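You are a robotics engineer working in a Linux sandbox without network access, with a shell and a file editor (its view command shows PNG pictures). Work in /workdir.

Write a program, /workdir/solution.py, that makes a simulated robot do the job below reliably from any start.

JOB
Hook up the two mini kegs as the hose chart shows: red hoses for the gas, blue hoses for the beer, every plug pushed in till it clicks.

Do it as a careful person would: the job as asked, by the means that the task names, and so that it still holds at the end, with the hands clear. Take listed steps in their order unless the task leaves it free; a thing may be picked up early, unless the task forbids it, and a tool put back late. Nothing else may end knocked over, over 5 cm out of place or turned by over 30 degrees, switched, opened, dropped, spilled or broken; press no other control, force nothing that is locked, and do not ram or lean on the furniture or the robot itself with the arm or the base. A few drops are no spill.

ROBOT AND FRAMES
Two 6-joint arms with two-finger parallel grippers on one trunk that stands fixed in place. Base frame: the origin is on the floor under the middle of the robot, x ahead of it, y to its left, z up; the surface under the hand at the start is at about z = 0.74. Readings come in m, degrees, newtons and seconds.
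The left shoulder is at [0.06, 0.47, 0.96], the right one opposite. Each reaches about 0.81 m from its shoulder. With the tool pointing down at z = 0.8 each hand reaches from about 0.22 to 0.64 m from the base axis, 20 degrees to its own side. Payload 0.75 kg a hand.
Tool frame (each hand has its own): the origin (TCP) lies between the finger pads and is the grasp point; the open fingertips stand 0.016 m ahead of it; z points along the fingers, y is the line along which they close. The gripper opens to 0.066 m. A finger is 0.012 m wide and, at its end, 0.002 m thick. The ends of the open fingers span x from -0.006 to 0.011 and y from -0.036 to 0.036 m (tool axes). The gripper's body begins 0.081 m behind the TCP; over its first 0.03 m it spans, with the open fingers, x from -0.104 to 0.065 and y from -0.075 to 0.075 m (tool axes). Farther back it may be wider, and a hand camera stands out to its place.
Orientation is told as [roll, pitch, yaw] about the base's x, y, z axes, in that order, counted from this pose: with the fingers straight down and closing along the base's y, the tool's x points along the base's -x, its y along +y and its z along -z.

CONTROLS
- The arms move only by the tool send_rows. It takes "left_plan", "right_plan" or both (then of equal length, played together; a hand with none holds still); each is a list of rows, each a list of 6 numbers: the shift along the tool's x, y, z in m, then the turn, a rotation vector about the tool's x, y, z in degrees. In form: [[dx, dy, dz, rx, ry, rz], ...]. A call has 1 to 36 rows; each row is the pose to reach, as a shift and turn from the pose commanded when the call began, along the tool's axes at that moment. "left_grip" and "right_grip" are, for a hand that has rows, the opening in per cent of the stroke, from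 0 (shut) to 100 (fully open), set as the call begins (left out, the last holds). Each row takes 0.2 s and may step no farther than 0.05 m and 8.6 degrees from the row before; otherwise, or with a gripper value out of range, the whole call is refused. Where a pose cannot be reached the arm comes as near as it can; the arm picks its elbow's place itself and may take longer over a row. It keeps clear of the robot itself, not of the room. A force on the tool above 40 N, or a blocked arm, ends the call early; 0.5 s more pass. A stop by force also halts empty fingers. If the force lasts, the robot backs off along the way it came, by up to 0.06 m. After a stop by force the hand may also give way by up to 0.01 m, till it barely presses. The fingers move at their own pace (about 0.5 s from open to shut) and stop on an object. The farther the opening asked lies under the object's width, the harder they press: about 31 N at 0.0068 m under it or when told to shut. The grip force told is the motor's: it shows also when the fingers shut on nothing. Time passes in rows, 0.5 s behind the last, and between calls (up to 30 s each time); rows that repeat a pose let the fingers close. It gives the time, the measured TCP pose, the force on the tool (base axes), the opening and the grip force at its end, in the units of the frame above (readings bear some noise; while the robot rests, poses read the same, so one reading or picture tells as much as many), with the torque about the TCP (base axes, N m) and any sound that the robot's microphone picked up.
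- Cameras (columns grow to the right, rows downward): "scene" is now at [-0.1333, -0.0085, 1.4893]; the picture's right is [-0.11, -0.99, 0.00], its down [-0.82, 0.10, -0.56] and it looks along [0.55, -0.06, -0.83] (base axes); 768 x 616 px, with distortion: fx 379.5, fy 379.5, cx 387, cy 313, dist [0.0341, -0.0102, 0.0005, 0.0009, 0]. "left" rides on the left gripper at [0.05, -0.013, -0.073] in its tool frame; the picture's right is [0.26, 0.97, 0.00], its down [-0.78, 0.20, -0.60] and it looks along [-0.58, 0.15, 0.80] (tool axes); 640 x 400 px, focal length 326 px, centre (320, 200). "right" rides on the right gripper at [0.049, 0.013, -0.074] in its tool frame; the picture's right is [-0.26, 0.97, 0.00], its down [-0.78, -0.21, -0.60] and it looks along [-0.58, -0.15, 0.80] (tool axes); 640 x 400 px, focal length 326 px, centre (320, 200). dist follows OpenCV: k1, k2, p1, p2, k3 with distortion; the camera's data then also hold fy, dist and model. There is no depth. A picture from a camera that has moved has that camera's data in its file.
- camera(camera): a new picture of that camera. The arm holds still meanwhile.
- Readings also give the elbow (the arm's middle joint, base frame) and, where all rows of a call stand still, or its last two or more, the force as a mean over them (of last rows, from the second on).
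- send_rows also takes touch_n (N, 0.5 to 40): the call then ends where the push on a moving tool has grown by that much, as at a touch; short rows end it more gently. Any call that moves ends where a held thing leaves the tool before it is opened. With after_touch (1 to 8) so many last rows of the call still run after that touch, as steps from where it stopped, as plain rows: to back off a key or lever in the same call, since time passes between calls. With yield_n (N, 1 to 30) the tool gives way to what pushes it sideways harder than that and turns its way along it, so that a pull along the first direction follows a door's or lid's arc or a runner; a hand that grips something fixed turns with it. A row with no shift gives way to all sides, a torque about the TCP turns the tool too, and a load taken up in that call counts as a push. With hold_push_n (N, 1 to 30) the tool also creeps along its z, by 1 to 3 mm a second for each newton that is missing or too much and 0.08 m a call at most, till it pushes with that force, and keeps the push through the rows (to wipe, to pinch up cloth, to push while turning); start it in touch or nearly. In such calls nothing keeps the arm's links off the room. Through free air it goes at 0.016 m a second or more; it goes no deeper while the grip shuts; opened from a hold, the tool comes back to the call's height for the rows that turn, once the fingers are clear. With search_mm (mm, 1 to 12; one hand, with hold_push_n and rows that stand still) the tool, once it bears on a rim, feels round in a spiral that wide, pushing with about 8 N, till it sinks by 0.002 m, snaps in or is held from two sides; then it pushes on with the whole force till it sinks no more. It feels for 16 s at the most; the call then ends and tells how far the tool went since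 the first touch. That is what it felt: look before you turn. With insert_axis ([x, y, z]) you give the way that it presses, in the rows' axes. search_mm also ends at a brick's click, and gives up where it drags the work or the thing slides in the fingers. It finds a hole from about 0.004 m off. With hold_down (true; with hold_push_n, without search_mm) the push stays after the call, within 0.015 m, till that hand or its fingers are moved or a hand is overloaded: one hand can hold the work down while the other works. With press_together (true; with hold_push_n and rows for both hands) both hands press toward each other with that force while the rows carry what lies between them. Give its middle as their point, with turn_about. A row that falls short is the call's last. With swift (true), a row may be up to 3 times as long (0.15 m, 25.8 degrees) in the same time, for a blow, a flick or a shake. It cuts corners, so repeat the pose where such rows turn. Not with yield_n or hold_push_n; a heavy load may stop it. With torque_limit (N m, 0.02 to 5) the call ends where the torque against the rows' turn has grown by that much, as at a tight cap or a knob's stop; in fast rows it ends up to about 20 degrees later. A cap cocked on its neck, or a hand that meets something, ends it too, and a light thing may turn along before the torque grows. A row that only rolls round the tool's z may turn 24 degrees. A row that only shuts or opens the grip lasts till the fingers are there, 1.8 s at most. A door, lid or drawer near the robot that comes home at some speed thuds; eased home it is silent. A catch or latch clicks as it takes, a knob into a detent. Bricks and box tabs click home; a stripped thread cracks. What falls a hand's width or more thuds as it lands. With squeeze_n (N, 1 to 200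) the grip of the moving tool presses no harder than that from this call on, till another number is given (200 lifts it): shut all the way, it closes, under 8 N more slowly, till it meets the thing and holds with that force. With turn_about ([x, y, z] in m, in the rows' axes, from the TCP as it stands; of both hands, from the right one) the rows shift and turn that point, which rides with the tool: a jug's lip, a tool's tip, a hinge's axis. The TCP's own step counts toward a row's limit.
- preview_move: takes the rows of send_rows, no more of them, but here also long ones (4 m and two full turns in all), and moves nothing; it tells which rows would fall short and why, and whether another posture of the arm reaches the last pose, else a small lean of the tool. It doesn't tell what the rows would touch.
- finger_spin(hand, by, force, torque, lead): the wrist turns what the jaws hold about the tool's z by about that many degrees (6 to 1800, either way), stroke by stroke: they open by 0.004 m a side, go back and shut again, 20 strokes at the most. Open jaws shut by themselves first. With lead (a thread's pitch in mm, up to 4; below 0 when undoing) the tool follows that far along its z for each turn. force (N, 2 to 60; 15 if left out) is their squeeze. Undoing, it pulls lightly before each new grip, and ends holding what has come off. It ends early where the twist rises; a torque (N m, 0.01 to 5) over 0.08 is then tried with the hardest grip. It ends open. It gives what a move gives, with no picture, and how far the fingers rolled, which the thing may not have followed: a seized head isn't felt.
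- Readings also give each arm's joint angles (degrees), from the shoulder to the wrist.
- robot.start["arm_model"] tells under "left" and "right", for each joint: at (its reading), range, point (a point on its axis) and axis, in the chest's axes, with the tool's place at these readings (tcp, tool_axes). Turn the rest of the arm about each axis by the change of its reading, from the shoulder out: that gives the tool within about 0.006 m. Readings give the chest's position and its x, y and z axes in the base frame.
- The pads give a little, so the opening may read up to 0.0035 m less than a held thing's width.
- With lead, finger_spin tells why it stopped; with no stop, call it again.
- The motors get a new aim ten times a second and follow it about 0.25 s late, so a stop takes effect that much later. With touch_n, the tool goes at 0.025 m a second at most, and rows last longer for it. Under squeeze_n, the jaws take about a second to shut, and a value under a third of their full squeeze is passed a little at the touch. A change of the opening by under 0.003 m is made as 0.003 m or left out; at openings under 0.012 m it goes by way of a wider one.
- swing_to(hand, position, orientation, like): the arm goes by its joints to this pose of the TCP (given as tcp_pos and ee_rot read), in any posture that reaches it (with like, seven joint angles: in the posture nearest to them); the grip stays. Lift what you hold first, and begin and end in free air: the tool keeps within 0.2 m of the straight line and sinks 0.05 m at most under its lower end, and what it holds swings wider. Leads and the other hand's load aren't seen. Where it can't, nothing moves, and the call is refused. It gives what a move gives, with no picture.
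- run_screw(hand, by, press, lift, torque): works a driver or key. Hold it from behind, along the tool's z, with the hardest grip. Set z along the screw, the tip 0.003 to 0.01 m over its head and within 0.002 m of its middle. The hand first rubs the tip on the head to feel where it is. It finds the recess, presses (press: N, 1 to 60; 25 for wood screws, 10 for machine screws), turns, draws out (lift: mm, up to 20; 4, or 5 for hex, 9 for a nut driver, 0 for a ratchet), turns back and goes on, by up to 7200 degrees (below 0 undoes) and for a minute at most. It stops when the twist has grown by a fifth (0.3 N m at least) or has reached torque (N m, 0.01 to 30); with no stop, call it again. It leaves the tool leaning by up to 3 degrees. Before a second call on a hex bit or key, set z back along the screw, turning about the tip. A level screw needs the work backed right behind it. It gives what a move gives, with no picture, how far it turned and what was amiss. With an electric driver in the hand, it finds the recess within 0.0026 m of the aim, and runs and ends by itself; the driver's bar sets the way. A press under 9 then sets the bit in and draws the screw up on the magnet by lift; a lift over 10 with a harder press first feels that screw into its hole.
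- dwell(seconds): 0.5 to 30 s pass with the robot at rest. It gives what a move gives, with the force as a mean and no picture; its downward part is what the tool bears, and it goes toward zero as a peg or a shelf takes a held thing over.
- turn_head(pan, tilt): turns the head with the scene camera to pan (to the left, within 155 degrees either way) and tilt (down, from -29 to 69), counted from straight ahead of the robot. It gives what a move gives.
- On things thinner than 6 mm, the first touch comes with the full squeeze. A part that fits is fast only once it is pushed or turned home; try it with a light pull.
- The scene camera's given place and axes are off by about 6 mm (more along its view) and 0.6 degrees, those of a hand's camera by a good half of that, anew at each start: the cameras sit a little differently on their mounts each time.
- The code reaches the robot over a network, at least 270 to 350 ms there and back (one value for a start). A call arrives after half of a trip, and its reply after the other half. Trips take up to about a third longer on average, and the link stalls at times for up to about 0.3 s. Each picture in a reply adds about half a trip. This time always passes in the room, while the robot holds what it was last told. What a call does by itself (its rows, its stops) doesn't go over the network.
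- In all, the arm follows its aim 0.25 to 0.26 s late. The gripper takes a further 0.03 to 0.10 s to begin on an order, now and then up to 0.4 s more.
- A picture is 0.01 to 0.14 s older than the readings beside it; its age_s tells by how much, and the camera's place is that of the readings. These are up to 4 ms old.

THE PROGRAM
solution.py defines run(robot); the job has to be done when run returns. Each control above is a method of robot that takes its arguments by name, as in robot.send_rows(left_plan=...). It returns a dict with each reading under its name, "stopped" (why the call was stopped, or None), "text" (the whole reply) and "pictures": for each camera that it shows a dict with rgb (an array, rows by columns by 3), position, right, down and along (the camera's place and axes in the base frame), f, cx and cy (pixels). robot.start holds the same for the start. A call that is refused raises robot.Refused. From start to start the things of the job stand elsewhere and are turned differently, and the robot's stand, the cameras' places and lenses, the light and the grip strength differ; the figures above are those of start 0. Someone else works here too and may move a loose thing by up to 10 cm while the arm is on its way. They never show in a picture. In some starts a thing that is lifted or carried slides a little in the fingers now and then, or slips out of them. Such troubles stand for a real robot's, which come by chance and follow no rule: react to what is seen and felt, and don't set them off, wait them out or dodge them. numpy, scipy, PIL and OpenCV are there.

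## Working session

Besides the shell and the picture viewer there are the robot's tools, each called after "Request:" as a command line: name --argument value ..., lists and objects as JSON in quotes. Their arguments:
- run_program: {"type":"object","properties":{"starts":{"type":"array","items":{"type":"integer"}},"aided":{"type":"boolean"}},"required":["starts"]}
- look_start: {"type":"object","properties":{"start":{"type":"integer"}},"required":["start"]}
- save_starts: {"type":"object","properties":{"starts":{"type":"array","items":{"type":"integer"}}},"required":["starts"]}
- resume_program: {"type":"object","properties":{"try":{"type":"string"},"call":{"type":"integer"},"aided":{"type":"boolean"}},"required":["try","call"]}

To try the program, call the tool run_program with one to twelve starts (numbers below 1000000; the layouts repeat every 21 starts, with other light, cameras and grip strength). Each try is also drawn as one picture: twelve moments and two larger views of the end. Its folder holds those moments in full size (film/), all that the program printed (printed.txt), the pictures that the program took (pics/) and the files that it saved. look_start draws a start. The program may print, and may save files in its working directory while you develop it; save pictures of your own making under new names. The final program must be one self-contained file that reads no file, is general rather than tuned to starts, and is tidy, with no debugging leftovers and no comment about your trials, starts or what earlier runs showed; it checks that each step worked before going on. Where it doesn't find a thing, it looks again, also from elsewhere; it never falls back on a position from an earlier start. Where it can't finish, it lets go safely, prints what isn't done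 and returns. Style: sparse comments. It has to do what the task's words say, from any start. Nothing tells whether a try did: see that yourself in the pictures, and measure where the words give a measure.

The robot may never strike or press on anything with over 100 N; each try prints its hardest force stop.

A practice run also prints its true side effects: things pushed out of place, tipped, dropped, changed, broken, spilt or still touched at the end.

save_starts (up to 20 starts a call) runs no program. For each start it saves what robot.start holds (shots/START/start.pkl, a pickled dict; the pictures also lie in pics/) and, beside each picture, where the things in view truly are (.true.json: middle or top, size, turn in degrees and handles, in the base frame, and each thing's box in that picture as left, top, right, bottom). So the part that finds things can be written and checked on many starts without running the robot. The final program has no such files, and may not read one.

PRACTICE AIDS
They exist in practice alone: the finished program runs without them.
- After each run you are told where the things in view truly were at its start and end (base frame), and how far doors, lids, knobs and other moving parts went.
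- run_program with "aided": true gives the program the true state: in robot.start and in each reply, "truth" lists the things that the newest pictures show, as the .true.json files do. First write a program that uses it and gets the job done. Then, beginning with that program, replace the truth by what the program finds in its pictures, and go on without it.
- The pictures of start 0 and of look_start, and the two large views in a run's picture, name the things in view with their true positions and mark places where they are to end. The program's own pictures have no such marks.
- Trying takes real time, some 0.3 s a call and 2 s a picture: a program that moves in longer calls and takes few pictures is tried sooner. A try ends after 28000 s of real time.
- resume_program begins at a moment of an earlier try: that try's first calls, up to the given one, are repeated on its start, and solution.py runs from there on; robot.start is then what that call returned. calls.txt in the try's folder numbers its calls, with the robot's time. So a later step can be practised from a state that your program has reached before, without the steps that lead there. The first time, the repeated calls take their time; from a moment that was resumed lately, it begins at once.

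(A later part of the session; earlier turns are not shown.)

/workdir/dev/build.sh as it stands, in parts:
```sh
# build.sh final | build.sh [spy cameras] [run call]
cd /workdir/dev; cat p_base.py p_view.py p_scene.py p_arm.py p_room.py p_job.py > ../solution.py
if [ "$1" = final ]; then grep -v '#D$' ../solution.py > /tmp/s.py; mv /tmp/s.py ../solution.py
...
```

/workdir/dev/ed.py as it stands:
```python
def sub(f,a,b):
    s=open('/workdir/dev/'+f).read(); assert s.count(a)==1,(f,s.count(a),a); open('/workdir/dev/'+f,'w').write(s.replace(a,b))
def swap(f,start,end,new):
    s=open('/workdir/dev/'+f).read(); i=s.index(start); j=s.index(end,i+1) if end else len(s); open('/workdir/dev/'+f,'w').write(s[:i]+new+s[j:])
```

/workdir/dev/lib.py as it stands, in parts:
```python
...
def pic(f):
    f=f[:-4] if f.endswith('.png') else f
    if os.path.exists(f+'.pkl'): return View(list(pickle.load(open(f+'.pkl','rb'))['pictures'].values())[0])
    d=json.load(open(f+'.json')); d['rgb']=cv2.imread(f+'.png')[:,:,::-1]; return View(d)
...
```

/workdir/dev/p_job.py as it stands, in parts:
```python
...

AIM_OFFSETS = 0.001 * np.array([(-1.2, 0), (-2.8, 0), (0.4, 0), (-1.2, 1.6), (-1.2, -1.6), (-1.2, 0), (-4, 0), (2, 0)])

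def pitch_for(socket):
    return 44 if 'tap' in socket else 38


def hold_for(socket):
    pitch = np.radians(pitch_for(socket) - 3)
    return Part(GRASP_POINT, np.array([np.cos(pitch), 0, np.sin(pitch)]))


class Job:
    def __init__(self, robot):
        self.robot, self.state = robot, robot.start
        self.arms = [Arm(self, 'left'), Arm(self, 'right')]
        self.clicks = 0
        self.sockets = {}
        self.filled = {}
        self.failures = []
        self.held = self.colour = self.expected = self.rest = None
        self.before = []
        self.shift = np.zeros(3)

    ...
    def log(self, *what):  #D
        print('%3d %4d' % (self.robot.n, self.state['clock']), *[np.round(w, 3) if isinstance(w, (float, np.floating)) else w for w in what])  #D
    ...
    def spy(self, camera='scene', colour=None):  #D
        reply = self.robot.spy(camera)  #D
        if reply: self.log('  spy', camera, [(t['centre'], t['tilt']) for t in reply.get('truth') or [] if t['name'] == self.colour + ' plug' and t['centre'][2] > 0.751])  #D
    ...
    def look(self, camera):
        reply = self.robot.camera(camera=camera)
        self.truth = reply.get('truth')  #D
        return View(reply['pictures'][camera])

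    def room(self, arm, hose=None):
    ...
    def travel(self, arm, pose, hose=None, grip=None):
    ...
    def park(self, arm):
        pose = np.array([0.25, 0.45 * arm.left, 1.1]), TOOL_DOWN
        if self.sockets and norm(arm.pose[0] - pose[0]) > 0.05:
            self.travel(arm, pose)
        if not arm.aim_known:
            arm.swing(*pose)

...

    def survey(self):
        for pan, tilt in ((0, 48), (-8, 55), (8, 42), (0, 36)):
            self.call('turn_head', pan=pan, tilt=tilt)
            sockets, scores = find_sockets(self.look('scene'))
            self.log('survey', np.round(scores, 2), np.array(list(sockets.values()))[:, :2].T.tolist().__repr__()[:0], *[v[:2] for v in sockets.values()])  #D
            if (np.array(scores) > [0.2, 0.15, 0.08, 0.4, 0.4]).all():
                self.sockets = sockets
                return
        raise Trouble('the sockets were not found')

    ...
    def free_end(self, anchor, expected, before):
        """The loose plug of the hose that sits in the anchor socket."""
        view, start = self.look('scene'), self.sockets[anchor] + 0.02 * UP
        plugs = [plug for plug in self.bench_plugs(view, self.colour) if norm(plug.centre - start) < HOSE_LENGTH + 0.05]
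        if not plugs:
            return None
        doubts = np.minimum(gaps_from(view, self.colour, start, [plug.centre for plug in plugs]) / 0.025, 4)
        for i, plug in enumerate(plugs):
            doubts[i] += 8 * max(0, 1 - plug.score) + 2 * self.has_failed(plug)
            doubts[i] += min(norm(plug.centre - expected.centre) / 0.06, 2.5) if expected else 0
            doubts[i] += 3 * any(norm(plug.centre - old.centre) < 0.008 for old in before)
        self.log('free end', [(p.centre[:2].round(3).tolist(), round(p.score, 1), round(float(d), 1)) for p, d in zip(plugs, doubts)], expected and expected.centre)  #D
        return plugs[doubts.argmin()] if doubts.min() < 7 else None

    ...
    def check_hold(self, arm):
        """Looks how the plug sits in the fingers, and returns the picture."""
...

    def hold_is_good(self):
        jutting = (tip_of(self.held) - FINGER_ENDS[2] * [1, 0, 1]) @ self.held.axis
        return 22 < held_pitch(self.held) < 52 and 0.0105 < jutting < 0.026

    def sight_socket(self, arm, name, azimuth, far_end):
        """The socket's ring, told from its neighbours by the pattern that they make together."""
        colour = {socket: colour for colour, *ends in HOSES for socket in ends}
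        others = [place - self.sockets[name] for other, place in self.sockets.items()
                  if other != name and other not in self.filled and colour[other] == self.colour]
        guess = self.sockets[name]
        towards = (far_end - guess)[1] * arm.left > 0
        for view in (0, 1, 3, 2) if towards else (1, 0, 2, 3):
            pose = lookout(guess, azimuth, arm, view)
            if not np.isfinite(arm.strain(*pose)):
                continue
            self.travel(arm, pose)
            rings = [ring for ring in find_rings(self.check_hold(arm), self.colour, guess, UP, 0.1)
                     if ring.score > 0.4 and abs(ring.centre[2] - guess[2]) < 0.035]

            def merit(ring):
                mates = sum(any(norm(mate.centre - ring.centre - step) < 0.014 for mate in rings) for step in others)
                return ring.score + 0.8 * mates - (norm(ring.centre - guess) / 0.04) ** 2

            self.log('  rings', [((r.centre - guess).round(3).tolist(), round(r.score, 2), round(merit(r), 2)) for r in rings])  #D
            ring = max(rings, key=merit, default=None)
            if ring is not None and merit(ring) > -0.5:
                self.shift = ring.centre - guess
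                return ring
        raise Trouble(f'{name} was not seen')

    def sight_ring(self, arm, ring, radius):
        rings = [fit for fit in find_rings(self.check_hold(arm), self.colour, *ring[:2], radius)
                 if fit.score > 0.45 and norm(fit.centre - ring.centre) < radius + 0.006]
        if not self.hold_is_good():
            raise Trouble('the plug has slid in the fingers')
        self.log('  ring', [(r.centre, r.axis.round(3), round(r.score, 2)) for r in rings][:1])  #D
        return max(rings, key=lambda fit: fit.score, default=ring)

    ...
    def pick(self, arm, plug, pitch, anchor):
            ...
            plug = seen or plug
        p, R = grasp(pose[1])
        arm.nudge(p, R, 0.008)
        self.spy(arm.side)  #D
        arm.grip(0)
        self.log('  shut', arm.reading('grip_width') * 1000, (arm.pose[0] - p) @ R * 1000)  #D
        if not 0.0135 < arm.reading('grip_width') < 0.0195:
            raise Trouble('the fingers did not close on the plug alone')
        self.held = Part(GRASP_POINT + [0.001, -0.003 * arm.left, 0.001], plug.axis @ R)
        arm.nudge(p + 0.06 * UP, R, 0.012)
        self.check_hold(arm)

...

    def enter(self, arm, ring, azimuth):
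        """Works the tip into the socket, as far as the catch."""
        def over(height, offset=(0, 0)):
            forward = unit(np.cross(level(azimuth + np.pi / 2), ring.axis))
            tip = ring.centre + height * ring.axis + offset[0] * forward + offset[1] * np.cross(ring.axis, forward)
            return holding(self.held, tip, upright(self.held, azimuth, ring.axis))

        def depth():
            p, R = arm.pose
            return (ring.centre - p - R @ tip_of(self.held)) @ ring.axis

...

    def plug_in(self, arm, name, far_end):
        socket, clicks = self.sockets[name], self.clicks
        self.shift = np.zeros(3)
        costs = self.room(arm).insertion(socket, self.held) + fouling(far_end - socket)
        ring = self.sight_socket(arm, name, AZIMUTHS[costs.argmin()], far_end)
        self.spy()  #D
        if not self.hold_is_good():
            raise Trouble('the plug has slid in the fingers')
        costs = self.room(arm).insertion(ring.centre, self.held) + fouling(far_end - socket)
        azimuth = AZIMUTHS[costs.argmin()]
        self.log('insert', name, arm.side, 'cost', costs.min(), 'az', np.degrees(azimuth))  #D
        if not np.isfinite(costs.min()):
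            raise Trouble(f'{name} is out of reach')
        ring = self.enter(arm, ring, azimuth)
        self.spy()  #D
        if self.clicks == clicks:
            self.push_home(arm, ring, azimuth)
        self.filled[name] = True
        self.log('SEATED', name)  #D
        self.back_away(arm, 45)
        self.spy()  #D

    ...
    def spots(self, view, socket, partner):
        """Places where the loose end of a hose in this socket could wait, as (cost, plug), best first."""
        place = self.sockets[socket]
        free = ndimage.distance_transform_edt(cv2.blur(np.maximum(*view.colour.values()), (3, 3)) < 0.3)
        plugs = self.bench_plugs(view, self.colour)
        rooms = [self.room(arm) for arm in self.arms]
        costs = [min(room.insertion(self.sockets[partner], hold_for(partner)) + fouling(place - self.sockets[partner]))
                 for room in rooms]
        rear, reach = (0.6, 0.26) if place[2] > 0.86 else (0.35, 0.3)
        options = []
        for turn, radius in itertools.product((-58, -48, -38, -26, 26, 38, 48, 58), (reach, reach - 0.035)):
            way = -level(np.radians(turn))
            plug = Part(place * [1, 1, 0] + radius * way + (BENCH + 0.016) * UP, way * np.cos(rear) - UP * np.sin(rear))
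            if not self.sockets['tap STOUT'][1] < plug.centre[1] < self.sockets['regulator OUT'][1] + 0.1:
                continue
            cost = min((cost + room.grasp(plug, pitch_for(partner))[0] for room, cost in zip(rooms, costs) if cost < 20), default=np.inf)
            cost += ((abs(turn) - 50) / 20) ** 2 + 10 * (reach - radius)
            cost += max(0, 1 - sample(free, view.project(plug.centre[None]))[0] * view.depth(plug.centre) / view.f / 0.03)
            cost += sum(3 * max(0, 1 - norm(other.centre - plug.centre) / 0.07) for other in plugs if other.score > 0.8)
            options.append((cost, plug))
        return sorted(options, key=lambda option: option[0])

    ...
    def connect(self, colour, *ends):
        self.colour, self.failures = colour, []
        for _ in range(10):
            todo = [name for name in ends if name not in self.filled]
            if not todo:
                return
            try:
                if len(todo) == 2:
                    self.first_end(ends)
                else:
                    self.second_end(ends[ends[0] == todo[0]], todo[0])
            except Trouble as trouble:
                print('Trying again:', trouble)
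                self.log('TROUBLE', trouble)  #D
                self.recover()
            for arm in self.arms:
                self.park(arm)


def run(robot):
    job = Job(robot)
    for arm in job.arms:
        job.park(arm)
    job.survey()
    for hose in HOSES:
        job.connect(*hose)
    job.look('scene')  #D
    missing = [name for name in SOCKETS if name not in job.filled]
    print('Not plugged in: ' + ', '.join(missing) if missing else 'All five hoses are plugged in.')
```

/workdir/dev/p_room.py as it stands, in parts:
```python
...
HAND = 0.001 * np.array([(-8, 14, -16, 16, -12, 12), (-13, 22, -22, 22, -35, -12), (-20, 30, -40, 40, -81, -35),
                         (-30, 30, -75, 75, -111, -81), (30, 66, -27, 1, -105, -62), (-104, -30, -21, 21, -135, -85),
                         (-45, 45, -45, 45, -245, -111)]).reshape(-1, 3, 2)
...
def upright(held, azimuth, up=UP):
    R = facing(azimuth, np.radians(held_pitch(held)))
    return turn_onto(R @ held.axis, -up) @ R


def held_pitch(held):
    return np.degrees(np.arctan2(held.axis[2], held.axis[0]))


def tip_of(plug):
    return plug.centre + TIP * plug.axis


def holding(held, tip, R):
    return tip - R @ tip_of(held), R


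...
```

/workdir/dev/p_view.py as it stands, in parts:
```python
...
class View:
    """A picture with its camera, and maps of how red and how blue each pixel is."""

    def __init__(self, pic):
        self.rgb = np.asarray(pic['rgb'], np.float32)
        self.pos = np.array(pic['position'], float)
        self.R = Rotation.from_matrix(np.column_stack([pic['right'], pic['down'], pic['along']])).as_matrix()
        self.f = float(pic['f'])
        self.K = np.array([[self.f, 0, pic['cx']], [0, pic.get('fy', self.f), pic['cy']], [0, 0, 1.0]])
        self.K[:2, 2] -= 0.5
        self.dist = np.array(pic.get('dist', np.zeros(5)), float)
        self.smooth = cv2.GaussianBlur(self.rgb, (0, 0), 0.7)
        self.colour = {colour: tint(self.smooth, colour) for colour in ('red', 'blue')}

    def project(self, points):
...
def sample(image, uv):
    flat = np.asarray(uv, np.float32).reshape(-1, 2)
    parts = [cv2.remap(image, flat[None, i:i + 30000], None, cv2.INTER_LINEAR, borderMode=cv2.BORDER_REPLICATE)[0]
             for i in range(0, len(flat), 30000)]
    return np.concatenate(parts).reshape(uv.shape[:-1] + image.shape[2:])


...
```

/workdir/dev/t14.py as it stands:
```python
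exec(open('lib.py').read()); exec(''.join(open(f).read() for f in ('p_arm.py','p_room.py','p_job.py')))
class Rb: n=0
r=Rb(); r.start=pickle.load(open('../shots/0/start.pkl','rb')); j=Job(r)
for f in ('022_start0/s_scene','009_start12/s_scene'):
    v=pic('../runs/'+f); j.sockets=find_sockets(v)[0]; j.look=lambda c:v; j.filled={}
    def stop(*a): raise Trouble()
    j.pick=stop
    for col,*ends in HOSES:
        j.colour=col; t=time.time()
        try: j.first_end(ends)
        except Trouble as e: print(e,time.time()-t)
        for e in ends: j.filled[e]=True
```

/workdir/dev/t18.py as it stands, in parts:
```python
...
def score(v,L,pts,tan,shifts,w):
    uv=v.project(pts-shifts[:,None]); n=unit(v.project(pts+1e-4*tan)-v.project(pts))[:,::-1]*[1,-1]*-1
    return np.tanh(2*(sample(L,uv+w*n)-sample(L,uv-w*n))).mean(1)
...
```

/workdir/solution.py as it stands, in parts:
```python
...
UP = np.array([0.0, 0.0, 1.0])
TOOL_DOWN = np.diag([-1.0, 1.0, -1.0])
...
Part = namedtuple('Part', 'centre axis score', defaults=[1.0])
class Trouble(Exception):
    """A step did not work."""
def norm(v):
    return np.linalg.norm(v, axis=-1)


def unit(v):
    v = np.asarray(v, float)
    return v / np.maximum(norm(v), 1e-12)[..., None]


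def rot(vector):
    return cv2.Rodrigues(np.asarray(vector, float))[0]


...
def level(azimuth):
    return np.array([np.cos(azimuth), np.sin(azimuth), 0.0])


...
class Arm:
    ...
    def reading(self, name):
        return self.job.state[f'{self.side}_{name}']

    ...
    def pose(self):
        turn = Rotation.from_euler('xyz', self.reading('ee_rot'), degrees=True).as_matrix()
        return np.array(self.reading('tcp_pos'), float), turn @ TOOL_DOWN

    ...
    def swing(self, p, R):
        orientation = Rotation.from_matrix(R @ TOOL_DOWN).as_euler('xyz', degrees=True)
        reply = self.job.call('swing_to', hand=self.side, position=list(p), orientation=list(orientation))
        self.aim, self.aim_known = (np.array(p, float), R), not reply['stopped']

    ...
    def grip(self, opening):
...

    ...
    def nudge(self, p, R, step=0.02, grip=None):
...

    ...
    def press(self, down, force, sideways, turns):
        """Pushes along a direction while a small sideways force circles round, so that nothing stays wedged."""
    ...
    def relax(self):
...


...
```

View /workdir/v/m.png

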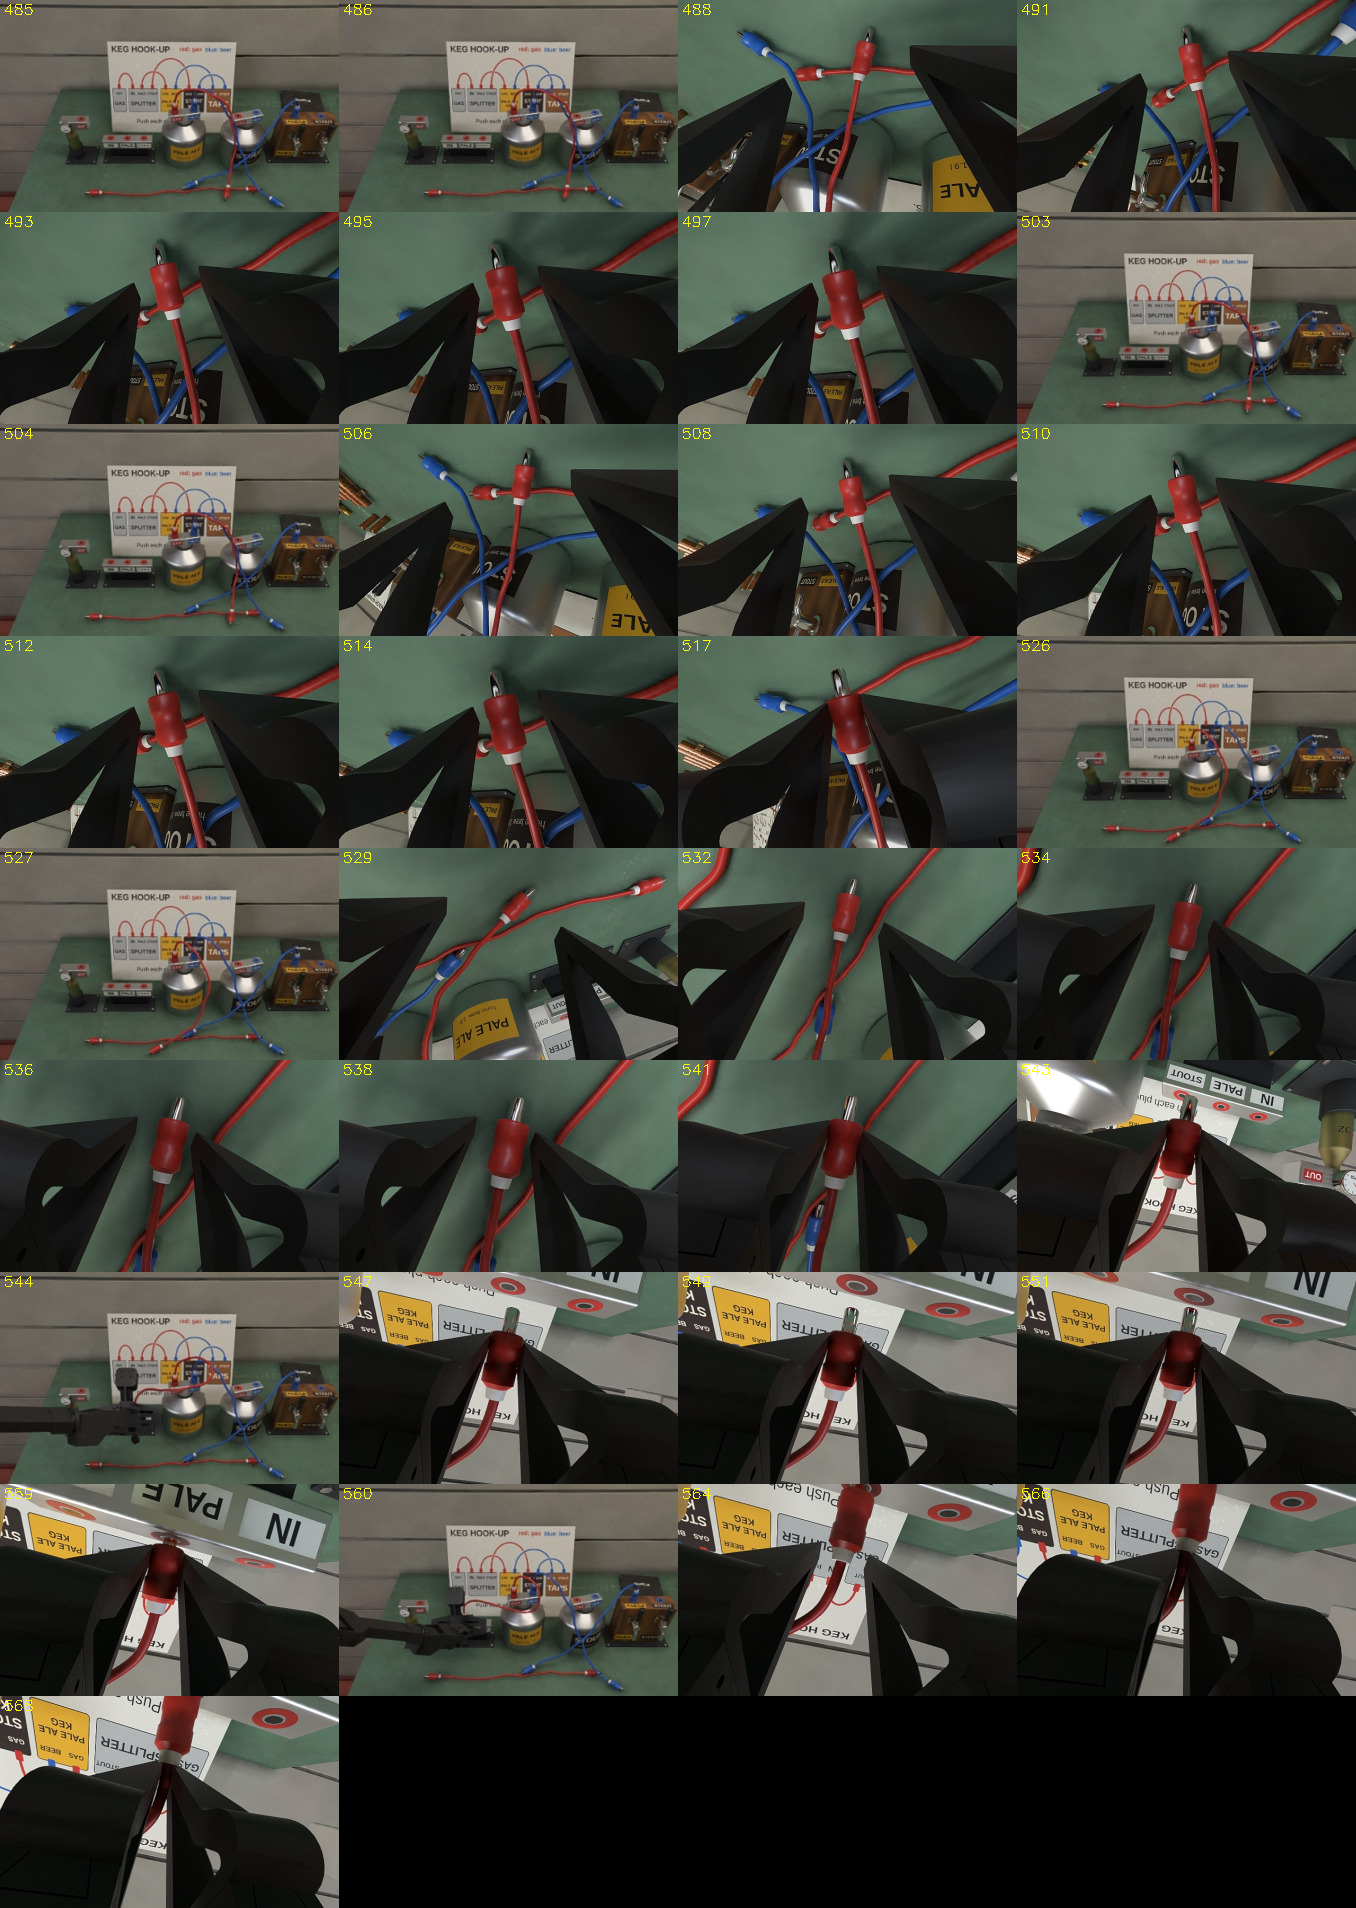

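```bash
cd /workdir/dev; python3 - <<'E'
from ed import *
s=open('p_view.py').read()
s+='''

# A finger's outline near its end, in tool axes from the middle of its inner face: outer edge, end, inner edge.
FINGER_EDGES = 0.001 * np.array([[(12, 12.5, -6), (7.9, 1.9, 16)], [(7.9, 0, 16), (-2, 0, 16)], [(-2, 0, 16), (-9.8, 2.1, -6)]])


def fit_mount(view, p, R, width):
    """How far a hand's camera sits from its given place (in its own axes), told by the fingers, and the score."""
    share = np.arange(0.05, 1, 0.1)[:, None]
    points = np.vstack([a + share * (b - a) for a, b in FINGER_EDGES]) + [0, width / 2, 0]
    tangents = np.repeat(FINGER_EDGES[:, 1] - FINGER_EDGES[:, 0], len(share), 0)
    points, tangents = p + np.vstack([points, points * [1, -1, 1]]) @ R.T, np.vstack([tangents, tangents * [-1, 1, -1]]) @ R.T
    outward = unit(view.project(points + 0.01 * tangents) - view.project(points))[:, ::-1] * [-1, 1]
    light, best = np.log(view.smooth.max(-1) + 10), np.zeros(3)
    for step, n, reach in ((0.0012, 11, 3), (0.0004, 4, 1.5), (0.00013, 4, 0.8)):
        shifts = best + np.mgrid[-n:n + 1, -n:n + 1, -n:n + 1].reshape(3, -1).T * step * [1, 1, 2]
        uv = view.project(points - (shifts @ view.R.T)[:, None])
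        scores = np.tanh(2 * (sample(light, uv + reach * outward) - sample(light, uv - reach * outward))).mean(1)
        best = shifts[scores.argmax()]
    return best, scores.max()
'''
open('p_view.py','w').write(s)
sub('p_view.py',"    def __init__(self, pic):","    def __init__(self, pic, mount=(0, 0, 0)):")
sub('p_view.py',"        self.pos = np.array(pic['position'], float)\n","")
sub('p_view.py',"        self.f = float(pic['f'])\n","        self.pos = pic['position'] + self.R @ mount\n        self.f = float(pic['f'])\n")
swap('p_room.py',"HAND = ","AZIMUTHS",'''HAND = 0.001 * np.array([(-9, 15, -19, 19, -12, 13), (-17, 23, -28, 28, -35, -12), (-24, 30, -45, 45, -81, -35),
                         (-30, 30, -75, 75, -111, -81), (30, 66, -27, 1, -105, -62), (-104, -30, -21, 21, -135, -85),
                         (-45, 45, -45, 45, -245, -111)]).reshape(-1, 3, 2)
HAND_CORNERS = np.array([corner for box in HAND[2:] for corner in itertools.product(*box)])
FINGER_ENDS = np.array([[x, y, 0.016] for x in (-0.002, 0.008) for y in (-0.017, 0.017)])
GRASP_POINT = np.array([0.002, 0, 0.009])
''')
sub('p_job.py',"        return View(reply['pictures'][camera])\n","        return View(reply['pictures'][camera], self.mounts.get(camera, np.zeros(3)))\n")
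sub('p_job.py',"        self.sockets = {}\n","        self.sockets, self.mounts = {}, {}\n")
sub('p_job.py',"    def survey(self):",'''    def calibrate(self, arm):
        """Finds where the hand's camera truly sits, from two pictures of the open fingers that agree."""
        fits = []
        for aside in (0.33, 0.45, 0.25, 0.39):
            arm.swing(PARK * [1, aside / PARK[1] * arm.left, 1], TOOL_DOWN)
            if arm.reading('grip_width') < 0.06:
                arm.grip(100)
            fits.append(fit_mount(self.look(arm.side), *arm.pose, arm.reading('grip_width')))
            self.log('mount', arm.side, fits[-1][0] * 1000, fits[-1][1])  #D
            if any(norm(fits[-1][0] - mount) < 0.0015 for mount, _ in fits[:-1]):
                break
        self.mounts[arm.side] = max(fits, key=lambda fit: fit[1])[0]

    def survey(self):''')
sub('p_job.py',"pose = np.array([0.25, 0.45 * arm.left, 1.1]), TOOL_DOWN","pose = PARK * [1, arm.left, 1], TOOL_DOWN")
sub('p_job.py',"AIM_OFFSETS = ","PARK = np.array([0.25, 0.45, 1.1])\nAIM_OFFSETS = ")
sub('p_job.py',"    for arm in job.arms:\n        job.park(arm)\n","    for arm in job.arms:\n        job.calibrate(arm)\n        job.park(arm)\n")
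sub('p_job.py',"        if self.sockets and norm(arm.pose[0] - pose[0]) > 0.05:\n            self.travel(arm, pose)\n        if not arm.aim_known:\n","        if self.sockets and norm(arm.pose[0] - pose[0]) > 0.05:\n            self.travel(arm, pose)\n        if not arm.aim_known or norm(arm.pose[0] - pose[0]) > 0.05:\n")
sub('p_job.py',"Part(GRASP_POINT + [0.001, -0.003 * arm.left, 0.001], plug.axis @ R)","Part(GRASP_POINT, plug.axis @ R)")
swap('p_job.py',"    def hold_is_good(self):","    def sight_socket",'''    def hold_is_good(self):
        return 22 < held_pitch(self.held) < 54 and 0.012 < jutting(self.held) < 0.028

''')
sub('p_room.py',"def holding(",'''def jutting(held):
    return (tip_of(held) - FINGER_ENDS[2] * [1, 0, 1]) @ held.axis


def holding(''')
swap('p_job.py',"    def enter(self","    def plug_in(",'''    def depth(self, arm, ring):
        p, R = arm.pose
        return (ring.centre - p - R @ tip_of(self.held)) @ ring.axis

    def enter(self, arm, ring, azimuth):
        """Works the tip into the socket, as far as the catch."""
        def over(height, offset=(0, 0)):
            forward = unit(np.cross(level(azimuth + np.pi / 2), ring.axis))
            tip = ring.centre + height * ring.axis + offset[0] * forward + offset[1] * np.cross(ring.axis, forward)
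            return holding(self.held, tip, upright(self.held, azimuth, ring.axis))

        clicks = self.clicks
        arm.nudge(*over(0.05, (-0.015, 0)))
        arm.nudge(*over(0.018, (-0.012, 0)), 0.01)
        ring = self.sight_ring(arm, ring, 0.014)
        arm.nudge(*over(0.011), 0.005)
        ring = self.sight_ring(arm, ring, 0.007)
        for offset in AIM_OFFSETS:
            arm.nudge(*over(0.007, offset), 0.005)
            ring = self.sight_ring(arm, ring, 0.005)
            for height in (0.004, 0.001, -0.002):
                if height < 0: pre = (arm.pose[0] - over(0)[0]) @ rot(UP * azimuth) * 1000  #D
                arm.nudge(*over(height, offset))
            arm.press(-ring.axis, 10, 3.5, 3)
            self.log('  try', offset * 1000, 'pre', pre.round(1), 'end', ((arm.pose[0] - over(0)[0]) @ rot(UP * azimuth) * 1000).round(1), arm.reading('wrist_force'))  #D
            if 0.0028 < self.depth(arm, ring) < 0.006:
                arm.press(-ring.axis, 13, 3.5, 2)
            arm.relax()
            self.check_hold(arm)
            self.log('  depth', self.depth(arm, ring) * 1000)  #D
            if self.depth(arm, ring) > 0.0045 or self.clicks > clicks:
                return ring
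            arm.nudge(arm.pose[0] + (0.009 + self.depth(arm, ring)) * ring.axis, arm.pose[1], 0.003)
        raise Trouble('the plug does not enter its socket')

    def straighten(self, arm, ring, azimuth, held):
        """Stands the plug upright about the part of its stem that is in the socket."""
        p, R = arm.pose
        deep = self.depth(arm, ring) / 2
        tip = p + R @ (tip_of(self.held) - deep * self.held.axis) - deep * ring.axis
        self.log('  lean', (np.degrees(-R @ self.held.axis - ring.axis) @ rot(UP * azimuth)).round(1), 'hole', ((tip - ring.centre) @ rot(UP * azimuth) * 1000).round(1))  #D
        arm.nudge(*holding(held, tip, upright(held, azimuth, ring.axis)))

    def push_home(self, arm, ring, azimuth):
        """Presses the plug in till it clicks, and takes it higher up whenever the fingers have slid down it."""
        clicks = self.clicks
        for force in (16, 20, 20, 24, 24, 28, 28):
            if jutting(self.held) < 0.017 or abs(held_pitch(self.held) - 38) > 14:
                self.log('  regrip')  #D
                higher = Part(GRASP_POINT + 0.002 * hold_at(40).axis, hold_at(40).axis)
                arm.grip(40)
                self.straighten(arm, ring, azimuth, higher)
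                arm.grip(0)
                self.held = higher
                self.check_hold(arm)
            self.straighten(arm, ring, azimuth, self.held)
            p0 = arm.pose[0]  #D
            arm.press(-ring.axis, force, 3.5, 3)
            self.log('  push', force, ((arm.pose[0] - p0) @ rot(UP * azimuth) * 1000).round(1), arm.reading('wrist_force'))  #D
            if self.clicks > clicks:
                return
            arm.relax()
            self.check_hold(arm)
        raise Trouble('the plug does not click')

''')
swap('p_job.py',"def hold_for(","class Job",'''def hold_at(pitch):
    return Part(GRASP_POINT, np.array([np.cos(np.radians(pitch)), 0, np.sin(np.radians(pitch))]))


def hold_for(socket):
    return hold_at(pitch_for(socket) - 2)


''')
sub('p_job.py',"doubts[i] += 8 * max(0, 1 - plug.score)","doubts[i] += 14 * max(0, 0.95 - plug.score)")
sub('p_job.py',"""            cost += ((abs(turn) - 50) / 20) ** 2 + 10 * (reach - radius)
""","""            cost += ((abs(turn) - 50) / 20) ** 2 + 10 * (reach - radius)
            cost += 2 * (way[1] * (self.sockets[partner] - place)[1] < 0 and 'OUT' not in socket + partner)
""")
sub('p_job.py',"                self.log('TROUBLE', trouble)  #D\n","                self.log('TROUBLE', trouble)  #D\n                self.troubles = getattr(self, 'troubles', 0) + 1  #D\n                if self.troubles >= STOP: self.spy(); raise RuntimeError  #D\n")
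E
sed -i 's|echo "SPY=.\$1." >> ../solution.py|echo "SPY='"'"'$1'"'"'; STOP=${STOP:-3}" >> ../solution.py|' build.sh; cat build.sh; python3 t14.py; sh build.sh scene,left,right; tail -3 ../solution.py
```

```text
# build.sh final | build.sh [spy cameras] [run call]
cd /workdir/dev; cat p_base.py p_view.py p_scene.py p_arm.py p_room.py p_job.py > ../solution.py
if [ "$1" = final ]; then grep -v '#D$' ../solution.py > /tmp/s.py; mv /tmp/s.py ../solution.py
else cat d_tape.py >> ../solution.py; echo "SPY='$1'; STOP=${STOP:-3}" >> ../solution.py
  if [ -n "$2" ]; then echo "RESUME=('$(ls -d /workdir/runs/$2*)',$3)" >> ../solution.py; else echo "RESUME=()" >> ../solution.py; fi
fi
python3 -m py_compile ../solution.py && wc -l ../solution.py
  0    0 FIRST tap PALE right cost 2.891 [ 0.264 -0.34   0.75 ] [-0.1736 -0.9848  0.    ] crowd 0.0 spot [ 0.3761 -0.1939  0.756 ]
 2.8914034366607666
  0    0 FIRST tap STOUT right cost 2.878 [ 0.264 -0.34   0.75 ] [-0.1736 -0.9848  0.    ] crowd 0.0 spot [ 0.3761 -0.2739  0.756 ]
 2.7958476543426514
  0    0 FIRST pale keg GAS right cost 1.867 [ 0.278 -0.1    0.75 ] [-0. -1.  0.] crowd 0.0 spot [0.4429 0.1924 0.756 ]
 2.0970675945281982
  0    0 FIRST stout keg GAS right cost 2.046 [ 0.278 -0.1    0.75 ] [-0. -1.  0.] crowd 0.0 spot [0.3708 0.0143 0.756 ]
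 2.015193462371826
  0    0 FIRST regulator OUT left cost 1.977 [0.264 0.374 0.75 ] [0. 1. 0.] crowd 0.0 spot [0.4398 0.0882 0.756 ]
 1.874600887298584
  0    0 FIRST tap PALE right cost 3.116 [ 0.356 -0.496  0.75 ] [ 0.1736 -0.9848  0.    ] crowd 0.0 spot [ 0.3471 -0.2339  0.756 ]
 1.963160753250122
  0    0 FIRST tap STOUT right cost 3.627 [ 0.356 -0.496  0.75 ] [ 0.1736 -0.9848  0.    ] crowd 0.0 spot [ 0.3471 -0.3139  0.756 ]
 1.9667267799377441
  0    0 FIRST splitter PALE left cost 1.138 [0.252 0.178 0.75 ] [-0.1736  0.9848  0.    ] crowd 0.0 spot [ 0.3173 -0.1099  0.756 ]
 2.5870473384857178
  0    0 FIRST stout keg GAS right cost 1.451 [0.252 0.178 0.75 ] [-0.1736  0.9848  0.    ] crowd 0.0 spot [ 0.3852 -0.4295  0.756 ]
 2.3442249298095703
  0    0 FIRST splitter IN left cost 2.273 [0.252 0.178 0.75 ] [-0.1736  0.9848  0.    ] crowd 0.0 spot [ 0.3776 -0.0597  0.756 ]
 1.736555576324463
1343 ../solution.py
    print('\n' * 30 + ' ' * 3000)
SPY='scene,left,right'; STOP=3
RESUME=()
```

Request:
run_program --starts '[0]' --aided true

```text
start 0: the program ran to its end; ended at 721 s after 367 calls; force stops 0; side effects: kl blue hose4 a is still touched; picture: runs/025_start0/film.png
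truly, at the start (base frame, m): red gas hose middle [0.421, 0.007, 0.744]; red plug middle [0.413, 0.248, 0.749], turned -180.0 degrees; red plug middle [0.429, -0.234, 0.749], turned -179.0 degrees; red gas hose middle [0.382, 0.153, 0.744]; red plug middle [0.406, 0.392, 0.749], turned 173.0 degrees; red plug middle [0.358, -0.087, 0.749], turned 173.0 degrees; red gas hose middle [0.282, 0.138, 0.744]; red plug middle [0.273, 0.379, 0.749], turned 176.0 degrees; red plug middle [0.289, -0.103, 0.749], turned 175.0 degrees; blue beer hose middle [0.303, -0.106, 0.744]; blue plug middle [0.329, 0.134, 0.749], turned 168.0 degrees; blue plug middle [0.277, -0.345, 0.749], turned 171.0 degrees; blue beer hose middle [0.347, -0.2, 0.744]; blue plug middle [0.346, 0.041, 0.749], turned -180.0 degrees; blue plug middle [0.349, -0.441, 0.749], turned -180.0 degrees; pale ale tap handle middle [0.528, -0.355, 0.895], turned to 0.0 degrees (shut 0.0, open 35.0)
truly, at the end (base frame, m): red gas hose middle [0.422, 0.007, 0.744]; red plug middle [0.413, 0.248, 0.749], turned 173.0 degrees; red plug middle [0.43, -0.234, 0.749], turned 169.0 degrees; red gas hose middle [0.382, 0.153, 0.744]; red plug middle [0.406, 0.392, 0.749], turned 171.0 degrees; red plug middle [0.358, -0.087, 0.749], turned 171.0 degrees; red gas hose middle [0.282, 0.138, 0.744]; red plug middle [0.273, 0.379, 0.749], turned 176.0 degrees; red plug middle [0.289, -0.103, 0.749], turned 170.0 degrees; blue beer hose middle [0.589, -0.335, 1.04]; blue plug middle [0.57, -0.235, 0.939], turned 134.0 degrees; blue beer hose middle [0.588, -0.205, 1.018]; blue plug middle [0.585, -0.05, 0.933], turned 65.0 degrees; blue plug middle [0.598, -0.355, 0.9], turned -102.0 degrees; pale ale tap handle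 middle [0.528, -0.355, 0.895], turned to 0.0 degrees (shut 0.0, open 35.0); stout keg middle [0.565, -0.206, 0.831], turned -77.0 degrees
truly, parts that move: pale ale tap handle turns from 0 (shut) to 35 (open) degrees: 0 at the start, 0 to 0 on the way, 0 at the end; stout tap handle turns from 0 (shut) to 35 (open) degrees: 0 at the start, 0 to 0 on the way, 0 at the end
```

```bash
cd /workdir; cat > dev/lg.sh <<'E'
# lg.sh run [from to] [exclude]
awk -v a=${2:-0} -v b=${3:-9999} '$1+0>=a && $1+0<=b' /workdir/runs/$1*/printed.txt | grep -v "^ *$" | grep -v "${4:-travel\|spy\| ring \|grasp\|sight }" | sed 's/  */ /g; s/\[ /[/g; s/ \]/]/g' | cut -c1-${W:-170}
E
sh dev/lg.sh 025 0 250
```

```text
 2 1 mount left [2.27 5.33 -0.8] 0.827
 4 3 mount left [2.53 5.2 -0.54] 0.803
 6 6 mount right [1.33 2.8 9.06] 0.919
 8 8 mount right [0.67 2.67 9.6] 0.873
 10 10 survey [0.66 0.7 0.51 0.68 0.67] [0.561 0.278] [0.559 0.202] [0.559 0.15] [0.559 0.098] [0.5621 0.0036] [0.5719 -0.0516] [0.5448 -0.177] [0.5592 -0.231] [0.581 -0.
 11 10 FIRST tap PALE right cost 2.981 [0.334 -0.438 0.75] [-0. -1. 0.] crowd 0.0 spot [0.3761 -0.1949 0.756]
 20 28 shut 16.4 [-0.4745 -1.68 -0.0386]
 22 31 held [3.2 1.4 10.] pitch 38.8 side -0.2 0.876 0.016 [([0.346, -0.441, 0.806], 90)]
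 22 31 plant 0.0 [0.3761 -0.1949 0.756]
 29 48 held [3.9 1.1 9.9] pitch 38.0 side -0.4 0.876 0.017 [([0.528, -0.434, 0.975], 3)]
 29 48 rings [([0.017, -0.008, -0.003], 0.96, 0.72)]
 30 48 insert tap PALE right cost 2.187 az 76.0
 33 53 held [4. 1.5 10.2] pitch 38.2 side -0.4 0.853 0.017 [([0.596, -0.37, 0.931], 2)]
 35 56 held [4. 1.4 10.3] pitch 37.9 side -0.5 0.849 0.017 [([0.597, -0.356, 0.923], 1)]
 37 58 held [3.9 1.5 10.] pitch 38.8 side -0.5 0.832 0.017 [([0.598, -0.357, 0.92], 2)]
 41 68 try [-1.2 0.] pre [-0.9 -0. 1.1] end [-0.4 0.6 -8.8] [-5.5, 4.2, 7.4]
 43 70 held [3.4 1.5 10.7] pitch 39.1 side -0.7 0.597 0.016 [([0.598, -0.355, 0.905], 1)]
 43 70 depth 8.585
 44 70 lean [1. 0.9 -0.1] hole [0.3 0.4 -8.6]
 46 79 heard snap
 46 79 push 16 [0.4 -0. -5.8] [6.8, 3.3, 16.2]
 46 79 SEATED tap PALE
 52 92 free end [([0.308, -0.276], 1.5, 2.7), ([0.264, -0.342], 1.4, 7.1), ([0.548, -0.304], 0.6, 7.8), ([0.268, -0.274], 0.6, 8.6), ([0.288, -0.136], 0.6, 8.7)] [0.3761 
 52 92 SECOND pale keg BEER right cost 0.939 True [0.308 -0.276 0.75]
 65 113 shut 16.6 [-0.9157 0.4221 0.9642]
 67 115 held [4.2 1.3 7.3] pitch 39.1 side -1.0 0.754 0.017 [([0.31, -0.273, 0.81], 68)]
 69 120 held [4.7 1.4 7.1] pitch 38.3 side -0.9 0.849 0.017 [([0.509, -0.156, 0.991], 6)]
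 69 120 rings [([0.002, 0.014, 0.01], 0.96, 0.77)]
 70 120 insert pale keg BEER right cost 0.045 az 24.0
 73 126 held [4.8 1.3 7.1] pitch 38.2 side -1.0 0.842 0.017 [([0.572, -0.054, 0.968], 2)]
 75 128 held [4.4 1.3 6.9] pitch 38.4 side -0.8 0.86 0.017 [([0.583, -0.049, 0.961], 2)]
 77 130 held [4.9 1.4 6.9] pitch 38.4 side -0.8 0.859 0.017 [([0.582, -0.049, 0.958], 2)]
 81 141 try [-1.2 0.] pre [-0.2 0.2 3.7] end [-1.8 -0.6 -9.9] [-3.9, -4.6, 7.0]
 83 143 held [4.8 1.6 7.1] pitch 39.6 side -0.1 0.643 0.016 [([0.585, -0.05, 0.938], 2)]
 83 143 depth 9.471
 84 143 lean [-0.5 -1.2 -0.] hole [-1.5 0.1 -9.5]
 86 152 heard snap
 86 152 push 16 [-0. -0.3 -5.3] [4.4, 3.3, 14.0]
 86 152 SEATED pale keg BEER
 92 164 FIRST tap STOUT right cost 2.881 [0.264 -0.342 0.75] [-0. -1. 0.] crowd 0.0 spot [0.3761 -0.2749 0.756]
101 180 shut 16.4 [-0.4103 -1.2924 0.1905]
103 182 held [3.2 1.3 9.5] pitch 38.5 side -0.0 0.867 0.016 [([0.275, -0.346, 0.806], 91)]
103 182 plant 0.0 [0.3761 -0.2749 0.756]
110 198 held [4.4 1.5 9.7] pitch 37.7 side -0.1 0.854 0.016 [([0.512, -0.499, 0.975], 4)]
110 198 rings [([0.014, -0.01, -0.002], 0.95, 0.75)]
111 198 insert tap STOUT right cost 1.369 az 68.0
114 203 held [4.3 1.5 9.8] pitch 37.9 side -0.3 0.812 0.016 [([0.594, -0.449, 0.934], 1)]
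116 206 held [4.3 1.6 9.5] pitch 37.4 side -0.2 0.799 0.016 [([0.598, -0.436, 0.922], 1)]
118 208 held [4.4 1.6 9.4] pitch 38.2 side -0.5 0.798 0.016 [([0.598, -0.436, 0.918], 2)]
122 219 try [-1.2 0.] pre [-1.2 -0.3 0.1] end [-0.1 0.3 -9.] [2.9, 3.4, 10.0]
124 221 held [4. 1.5 9.6] pitch 39.2 side -0.1 0.584 0.016 [([0.598, -0.435, 0.906], 0)]
124 221 depth 8.427
125 221 lean [0.3 0.1 -0.] hole [0.2 0.4 -8.5]
127 229 heard snap
127 229 push 16 [0.1 -0.2 -6.2] [5.0, 3.4, 16.4]
127 229 SEATED tap STOUT
133 242 free end [([0.3, -0.326], 1.4, 2.3)] [0.3761 -0.2749 0.756]
133 242 SECOND stout keg BEER right cost 1.085 True [0.3 -0.326 0.75]
145 260 shut 17.6 [-1.6111 1.1972 -0.1045]
147 263 held [4.4 1.3 8.1] pitch 31.4 side -0.5 0.839 0.018 [([0.303, -0.321, 0.808], 71)]
149 268 held [4.9 1.7 8.3] pitch 32.4 side -0.3 0.815 0.018 [([0.473, -0.313, 0.991], 11)]
149 268 rings [([0.005, 0.016, 0.01], 0.97, 0.72)]
150 268 insert stout keg BEER right cost 0.283 az 4.0
153 273 held [4.9 1.3 8.2] pitch 32.3 side -0.3 0.874 0.018 [([0.564, -0.229, 0.974], 4)]
155 276 held [4.6 1.3 8.3] pitch 32.5 side -0.3 0.847 0.018 [([0.576, -0.228, 0.967], 4)]
157 278 held [5.1 1.3 8.2] pitch 32.1 side -0.1 0.838 0.018 [([0.575, -0.229, 0.964], 4)]
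161 288 try [-1.2 0.] pre [-1.3 -0. 1.9] end [-2.7 -1.9 -14.1] [-2.0, -2.6, 3.8]
163 290 held [5. 1.5 8.] pitch 31.7 side 0.1 0.73 0.018 [([0.574, -0.23, 0.943], 3)]
163 290 depth 13.511
164 290 lean [2. -0.7 0.1] hole [-3.7 -1.4 -13.7]
166 298 push 16 [-0.7 -0.5 -5.4] [1.0, 2.8, 15.9]
168 300 held [4.3 1.6 7.8] pitch 32.1 side 0.5 0.7 0.017 [([0.573, -0.23, 0.94], 5)]
168 300 lean [0.2 -1.1 0.] hole [-4.4 -1.6 -17.7]
170 309 push 20 [-0.1 -0.4 -2.2] [-0.4, -0.5, 17.1]
172 311 held [3.1 1.3 7.3] pitch 32.5 side 0.9 0.709 0.017 [([0.573, -0.23, 0.939], 5)]
172 311 lean [-0.1 -1.3 -0.] hole [-4.5 -1.7 -18.1]
174 319 push 20 [-0.4 -0.9 -3.6] [3.1, -1.9, 17.3]
176 321 held [0.5 1.4 6.7] pitch 32.9 side 0.8 0.726 0.017 [([0.574, -0.23, 0.939], 4)]
176 321 regrip
177 324 lean [-0.1 -0.9 -0.] hole [-3.6 -1.3 -17.8]
180 327 held [-1.9 1.4 10.] pitch 39.3 side 1.3 0.627 0.016 [([0.574, -0.23, 0.939], 3)]
180 327 lean [1.1 -1.4 0.] hole [-1. -1.4 -13.7]
182 335 push 24 [-1. -0.2 -6.6] [0.8, 0.6, 21.7]
184 338 held [-4.8 1.6 8.8] pitch 39.4 side 0.2 0.597 0.016 [([0.574, -0.23, 0.939], 3)]
184 338 regrip
185 340 lean [0.6 -0.3 0.] hole [-1.4 -0.9 -14.8]
188 343 held [1.4 1.1 11.] pitch 36.2 side -1.0 0.613 0.017 [([0.575, -0.229, 0.939], 1)]
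188 343 lean [4. 0.7 0.1] hole [-0.8 -1.3 -13.6]
190 352 push 24 [0.2 -1.4 -2.3] [2.1, -0.7, 22.4]
192 354 held [1.5 1.4 10.6] pitch 35.2 side 0.6 0.548 0.016 [([0.574, -0.231, 0.939], 4)]
192 354 lean [1.7 -2.9 0.] hole [-3.3 -1.1 -16.3]
194 363 push 28 [-0.6 -0.9 -4.3] [3.4, 1.1, 25.8]
196 365 held [-1.5 1.2 9.6] pitch 35.3 side -0.0 0.665 0.016 [([0.574, -0.23, 0.938], 4)]
196 365 regrip
197 368 lean [0.9 -1.2 0.] hole [-4.7 -1.6 -18.4]
200 371 held [-2.9 0.9 10.8] pitch 38.1 side 1.6 0.606 0.016 [([0.574, -0.231, 0.939], 2)]
200 371 lean [2.2 -1.8 0.1] hole [-1.5 -1.4 -14.1]
202 380 push 28 [-2.2 -0.3 -11.5] [1.1, 0.5, 20.6]
204 382 held [-11.5 1.3 7.4] pitch 40.7 side 0.3 0.721 0.016 [([0.573, -0.23, 0.94], 4)]
Trying again: the plug does not click
204 382 TROUBLE the plug does not click
206 387 put down 0.868 [0.3761 -0.2749 0.756]
214 413 free end [([0.326, -0.232], 1.4, 1.7), ([0.364, -0.256], 0.7, 4.8), ([0.592, -0.412], 0.6, 7.6)] [0.3761 -0.2749 0.756]
214 413 SECOND stout keg BEER right cost 0.911 True [0.326 -0.232 0.75]
226 431 shut 17.5 [-0.549 0.9793 1.2503]
228 434 held [3.4 1.5 7.3] pitch 29.8 side 0.2 0.874 0.018 [([0.331, -0.224, 0.809], 67)]
230 439 held [3.9 1.5 7.5] pitch 29.3 side 0.2 0.827 0.018 [([0.471, -0.312, 0.991], 14)]
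230 439 rings [([0.003, 0.015, 0.01], 0.97, 0.76)]
231 439 insert stout keg BEER right cost 0.716 az 4.0
234 445 held [3.9 1.1 7.1] pitch 29.2 side 0.3 0.82 0.018 [([0.562, -0.231, 0.976], 4)]
236 447 held [3.3 1.6 7.4] pitch 29.6 side 0.4 0.819 0.018 [([0.575, -0.23, 0.968], 4)]
238 449 held [4. 1.5 7.2] pitch 29.2 side 0.4 0.862 0.018 [([0.574, -0.23, 0.965], 4)]
242 460 try [-1.2 0.] pre [-2.2 -0.4 1.] end [-3.5 -1.5 -15.4] [2.1, 1.5, 4.6]
244 461 held [3.5 1.4 7.4] pitch 31.1 side -0.1 0.787 0.018 [([0.572, -0.232, 0.944], 4)]
244 461 depth 14.721
245 461 lean [-0.6 -0.3 -0.] hole [-2.9 -1.4 -14.9]
247 470 push 16 [-0.4 -0.5 -5.1] [3.6, 0.7, 12.7]
249 472 held [3.2 1.2 7.4] pitch 32.4 side 0.1 0.74 0.018 [([0.572, -0.232, 0.939], 5)]
249 472 lean [-0.8 -1. -0.] hole [-3.4 -1.6 -18.6]
Trying again: the plug does not click
Trying again: the plug does not click
Traceback (most recent call last):
 File "solution.py", line 1263, in connect
 self.second_end(ends[ends[0] == todo[0]], todo[0])
 ~~~~~~~~~~~~~~~^^^^^^^^^^^^^^^^^^^^^^^^^^^^^^^^^^^
 File "solution.py", line 1236, in second_end
 self.plug_in(arm, name, self.sockets[anchor])
 ~~~~~~~~~~~~^^^^^^^^^^^^^^^^^^^^^^^^^^^^^^^^^
 File "solution.py", line 1150, in plug_in
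 self.push_home(arm, ring, azimuth)
 ~~~~~~~~~~~~~~^^^^^^^^^^^^^^^^^^^^
 File "solution.py", line 1132, in push_home
 raise Trouble('the plug does not click')
<run_path>.Trouble: the plug does not click
During handling of the above exception, another exception occurred:
Traceback (most recent call last):
 File "solution.py", line 1338, in run
 _run(Tape(robot, *RESUME))
 ~~~~^^^^^^^^^^^^^^^^^^^^^^
 File "solution.py", line 1281, in run
 job.connect(*hose)
 ~~~~~~~~~~~^^^^^^^
 File "solution.py", line 1268, in connect
RuntimeError
```

```bash
cd /workdir; grep " ring " runs/025_start0/printed.txt | head -15 | sed 's/array//g; s/  */ /g'; python3 dev/show.py 025 3 1.4 149@170,0,490,200 153@170,0,490,200 155@170,0,490,200 157@170,0,490,200 163@170,0,490,200 168@170,0,490,200 172@170,0,490,200 192@170,0,490,200 77@170,0,490,200 83@170,0,490,200 37@170,0,490,200 43@170,0,490,200
```

```text
 33 53 ring [(([ 0.5966, -0.3608, 0.8881]), ([-0.045, 0.028, 0.999]), 0.61)]
 35 56 ring [(([ 0.5962, -0.3604, 0.8884]), ([-0.045, 0.032, 0.998]), 0.6)]
 37 58 ring [(([ 0.5961, -0.3602, 0.8883]), ([-0.044, 0.023, 0.999]), 0.71)]
 73 126 ring []
 75 128 ring []
 77 130 ring [(([ 0.5761, -0.0389, 0.9297]), ([-0.041, -0.003, 0.999]), 0.58)]
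114 203 ring [(([ 0.5959, -0.4415, 0.8879]), ([-0.035, 0.023, 0.999]), 0.49)]
116 206 ring [(([ 0.5949, -0.4412, 0.8883]), ([-0.041, 0.039, 0.998]), 0.55)]
118 208 ring [(([ 0.5947, -0.4413, 0.8885]), ([-0.039, 0.042, 0.998]), 0.73)]
153 273 ring []
155 276 ring []
157 278 ring []
234 445 ring []
236 447 ring []
238 449 ring []
```

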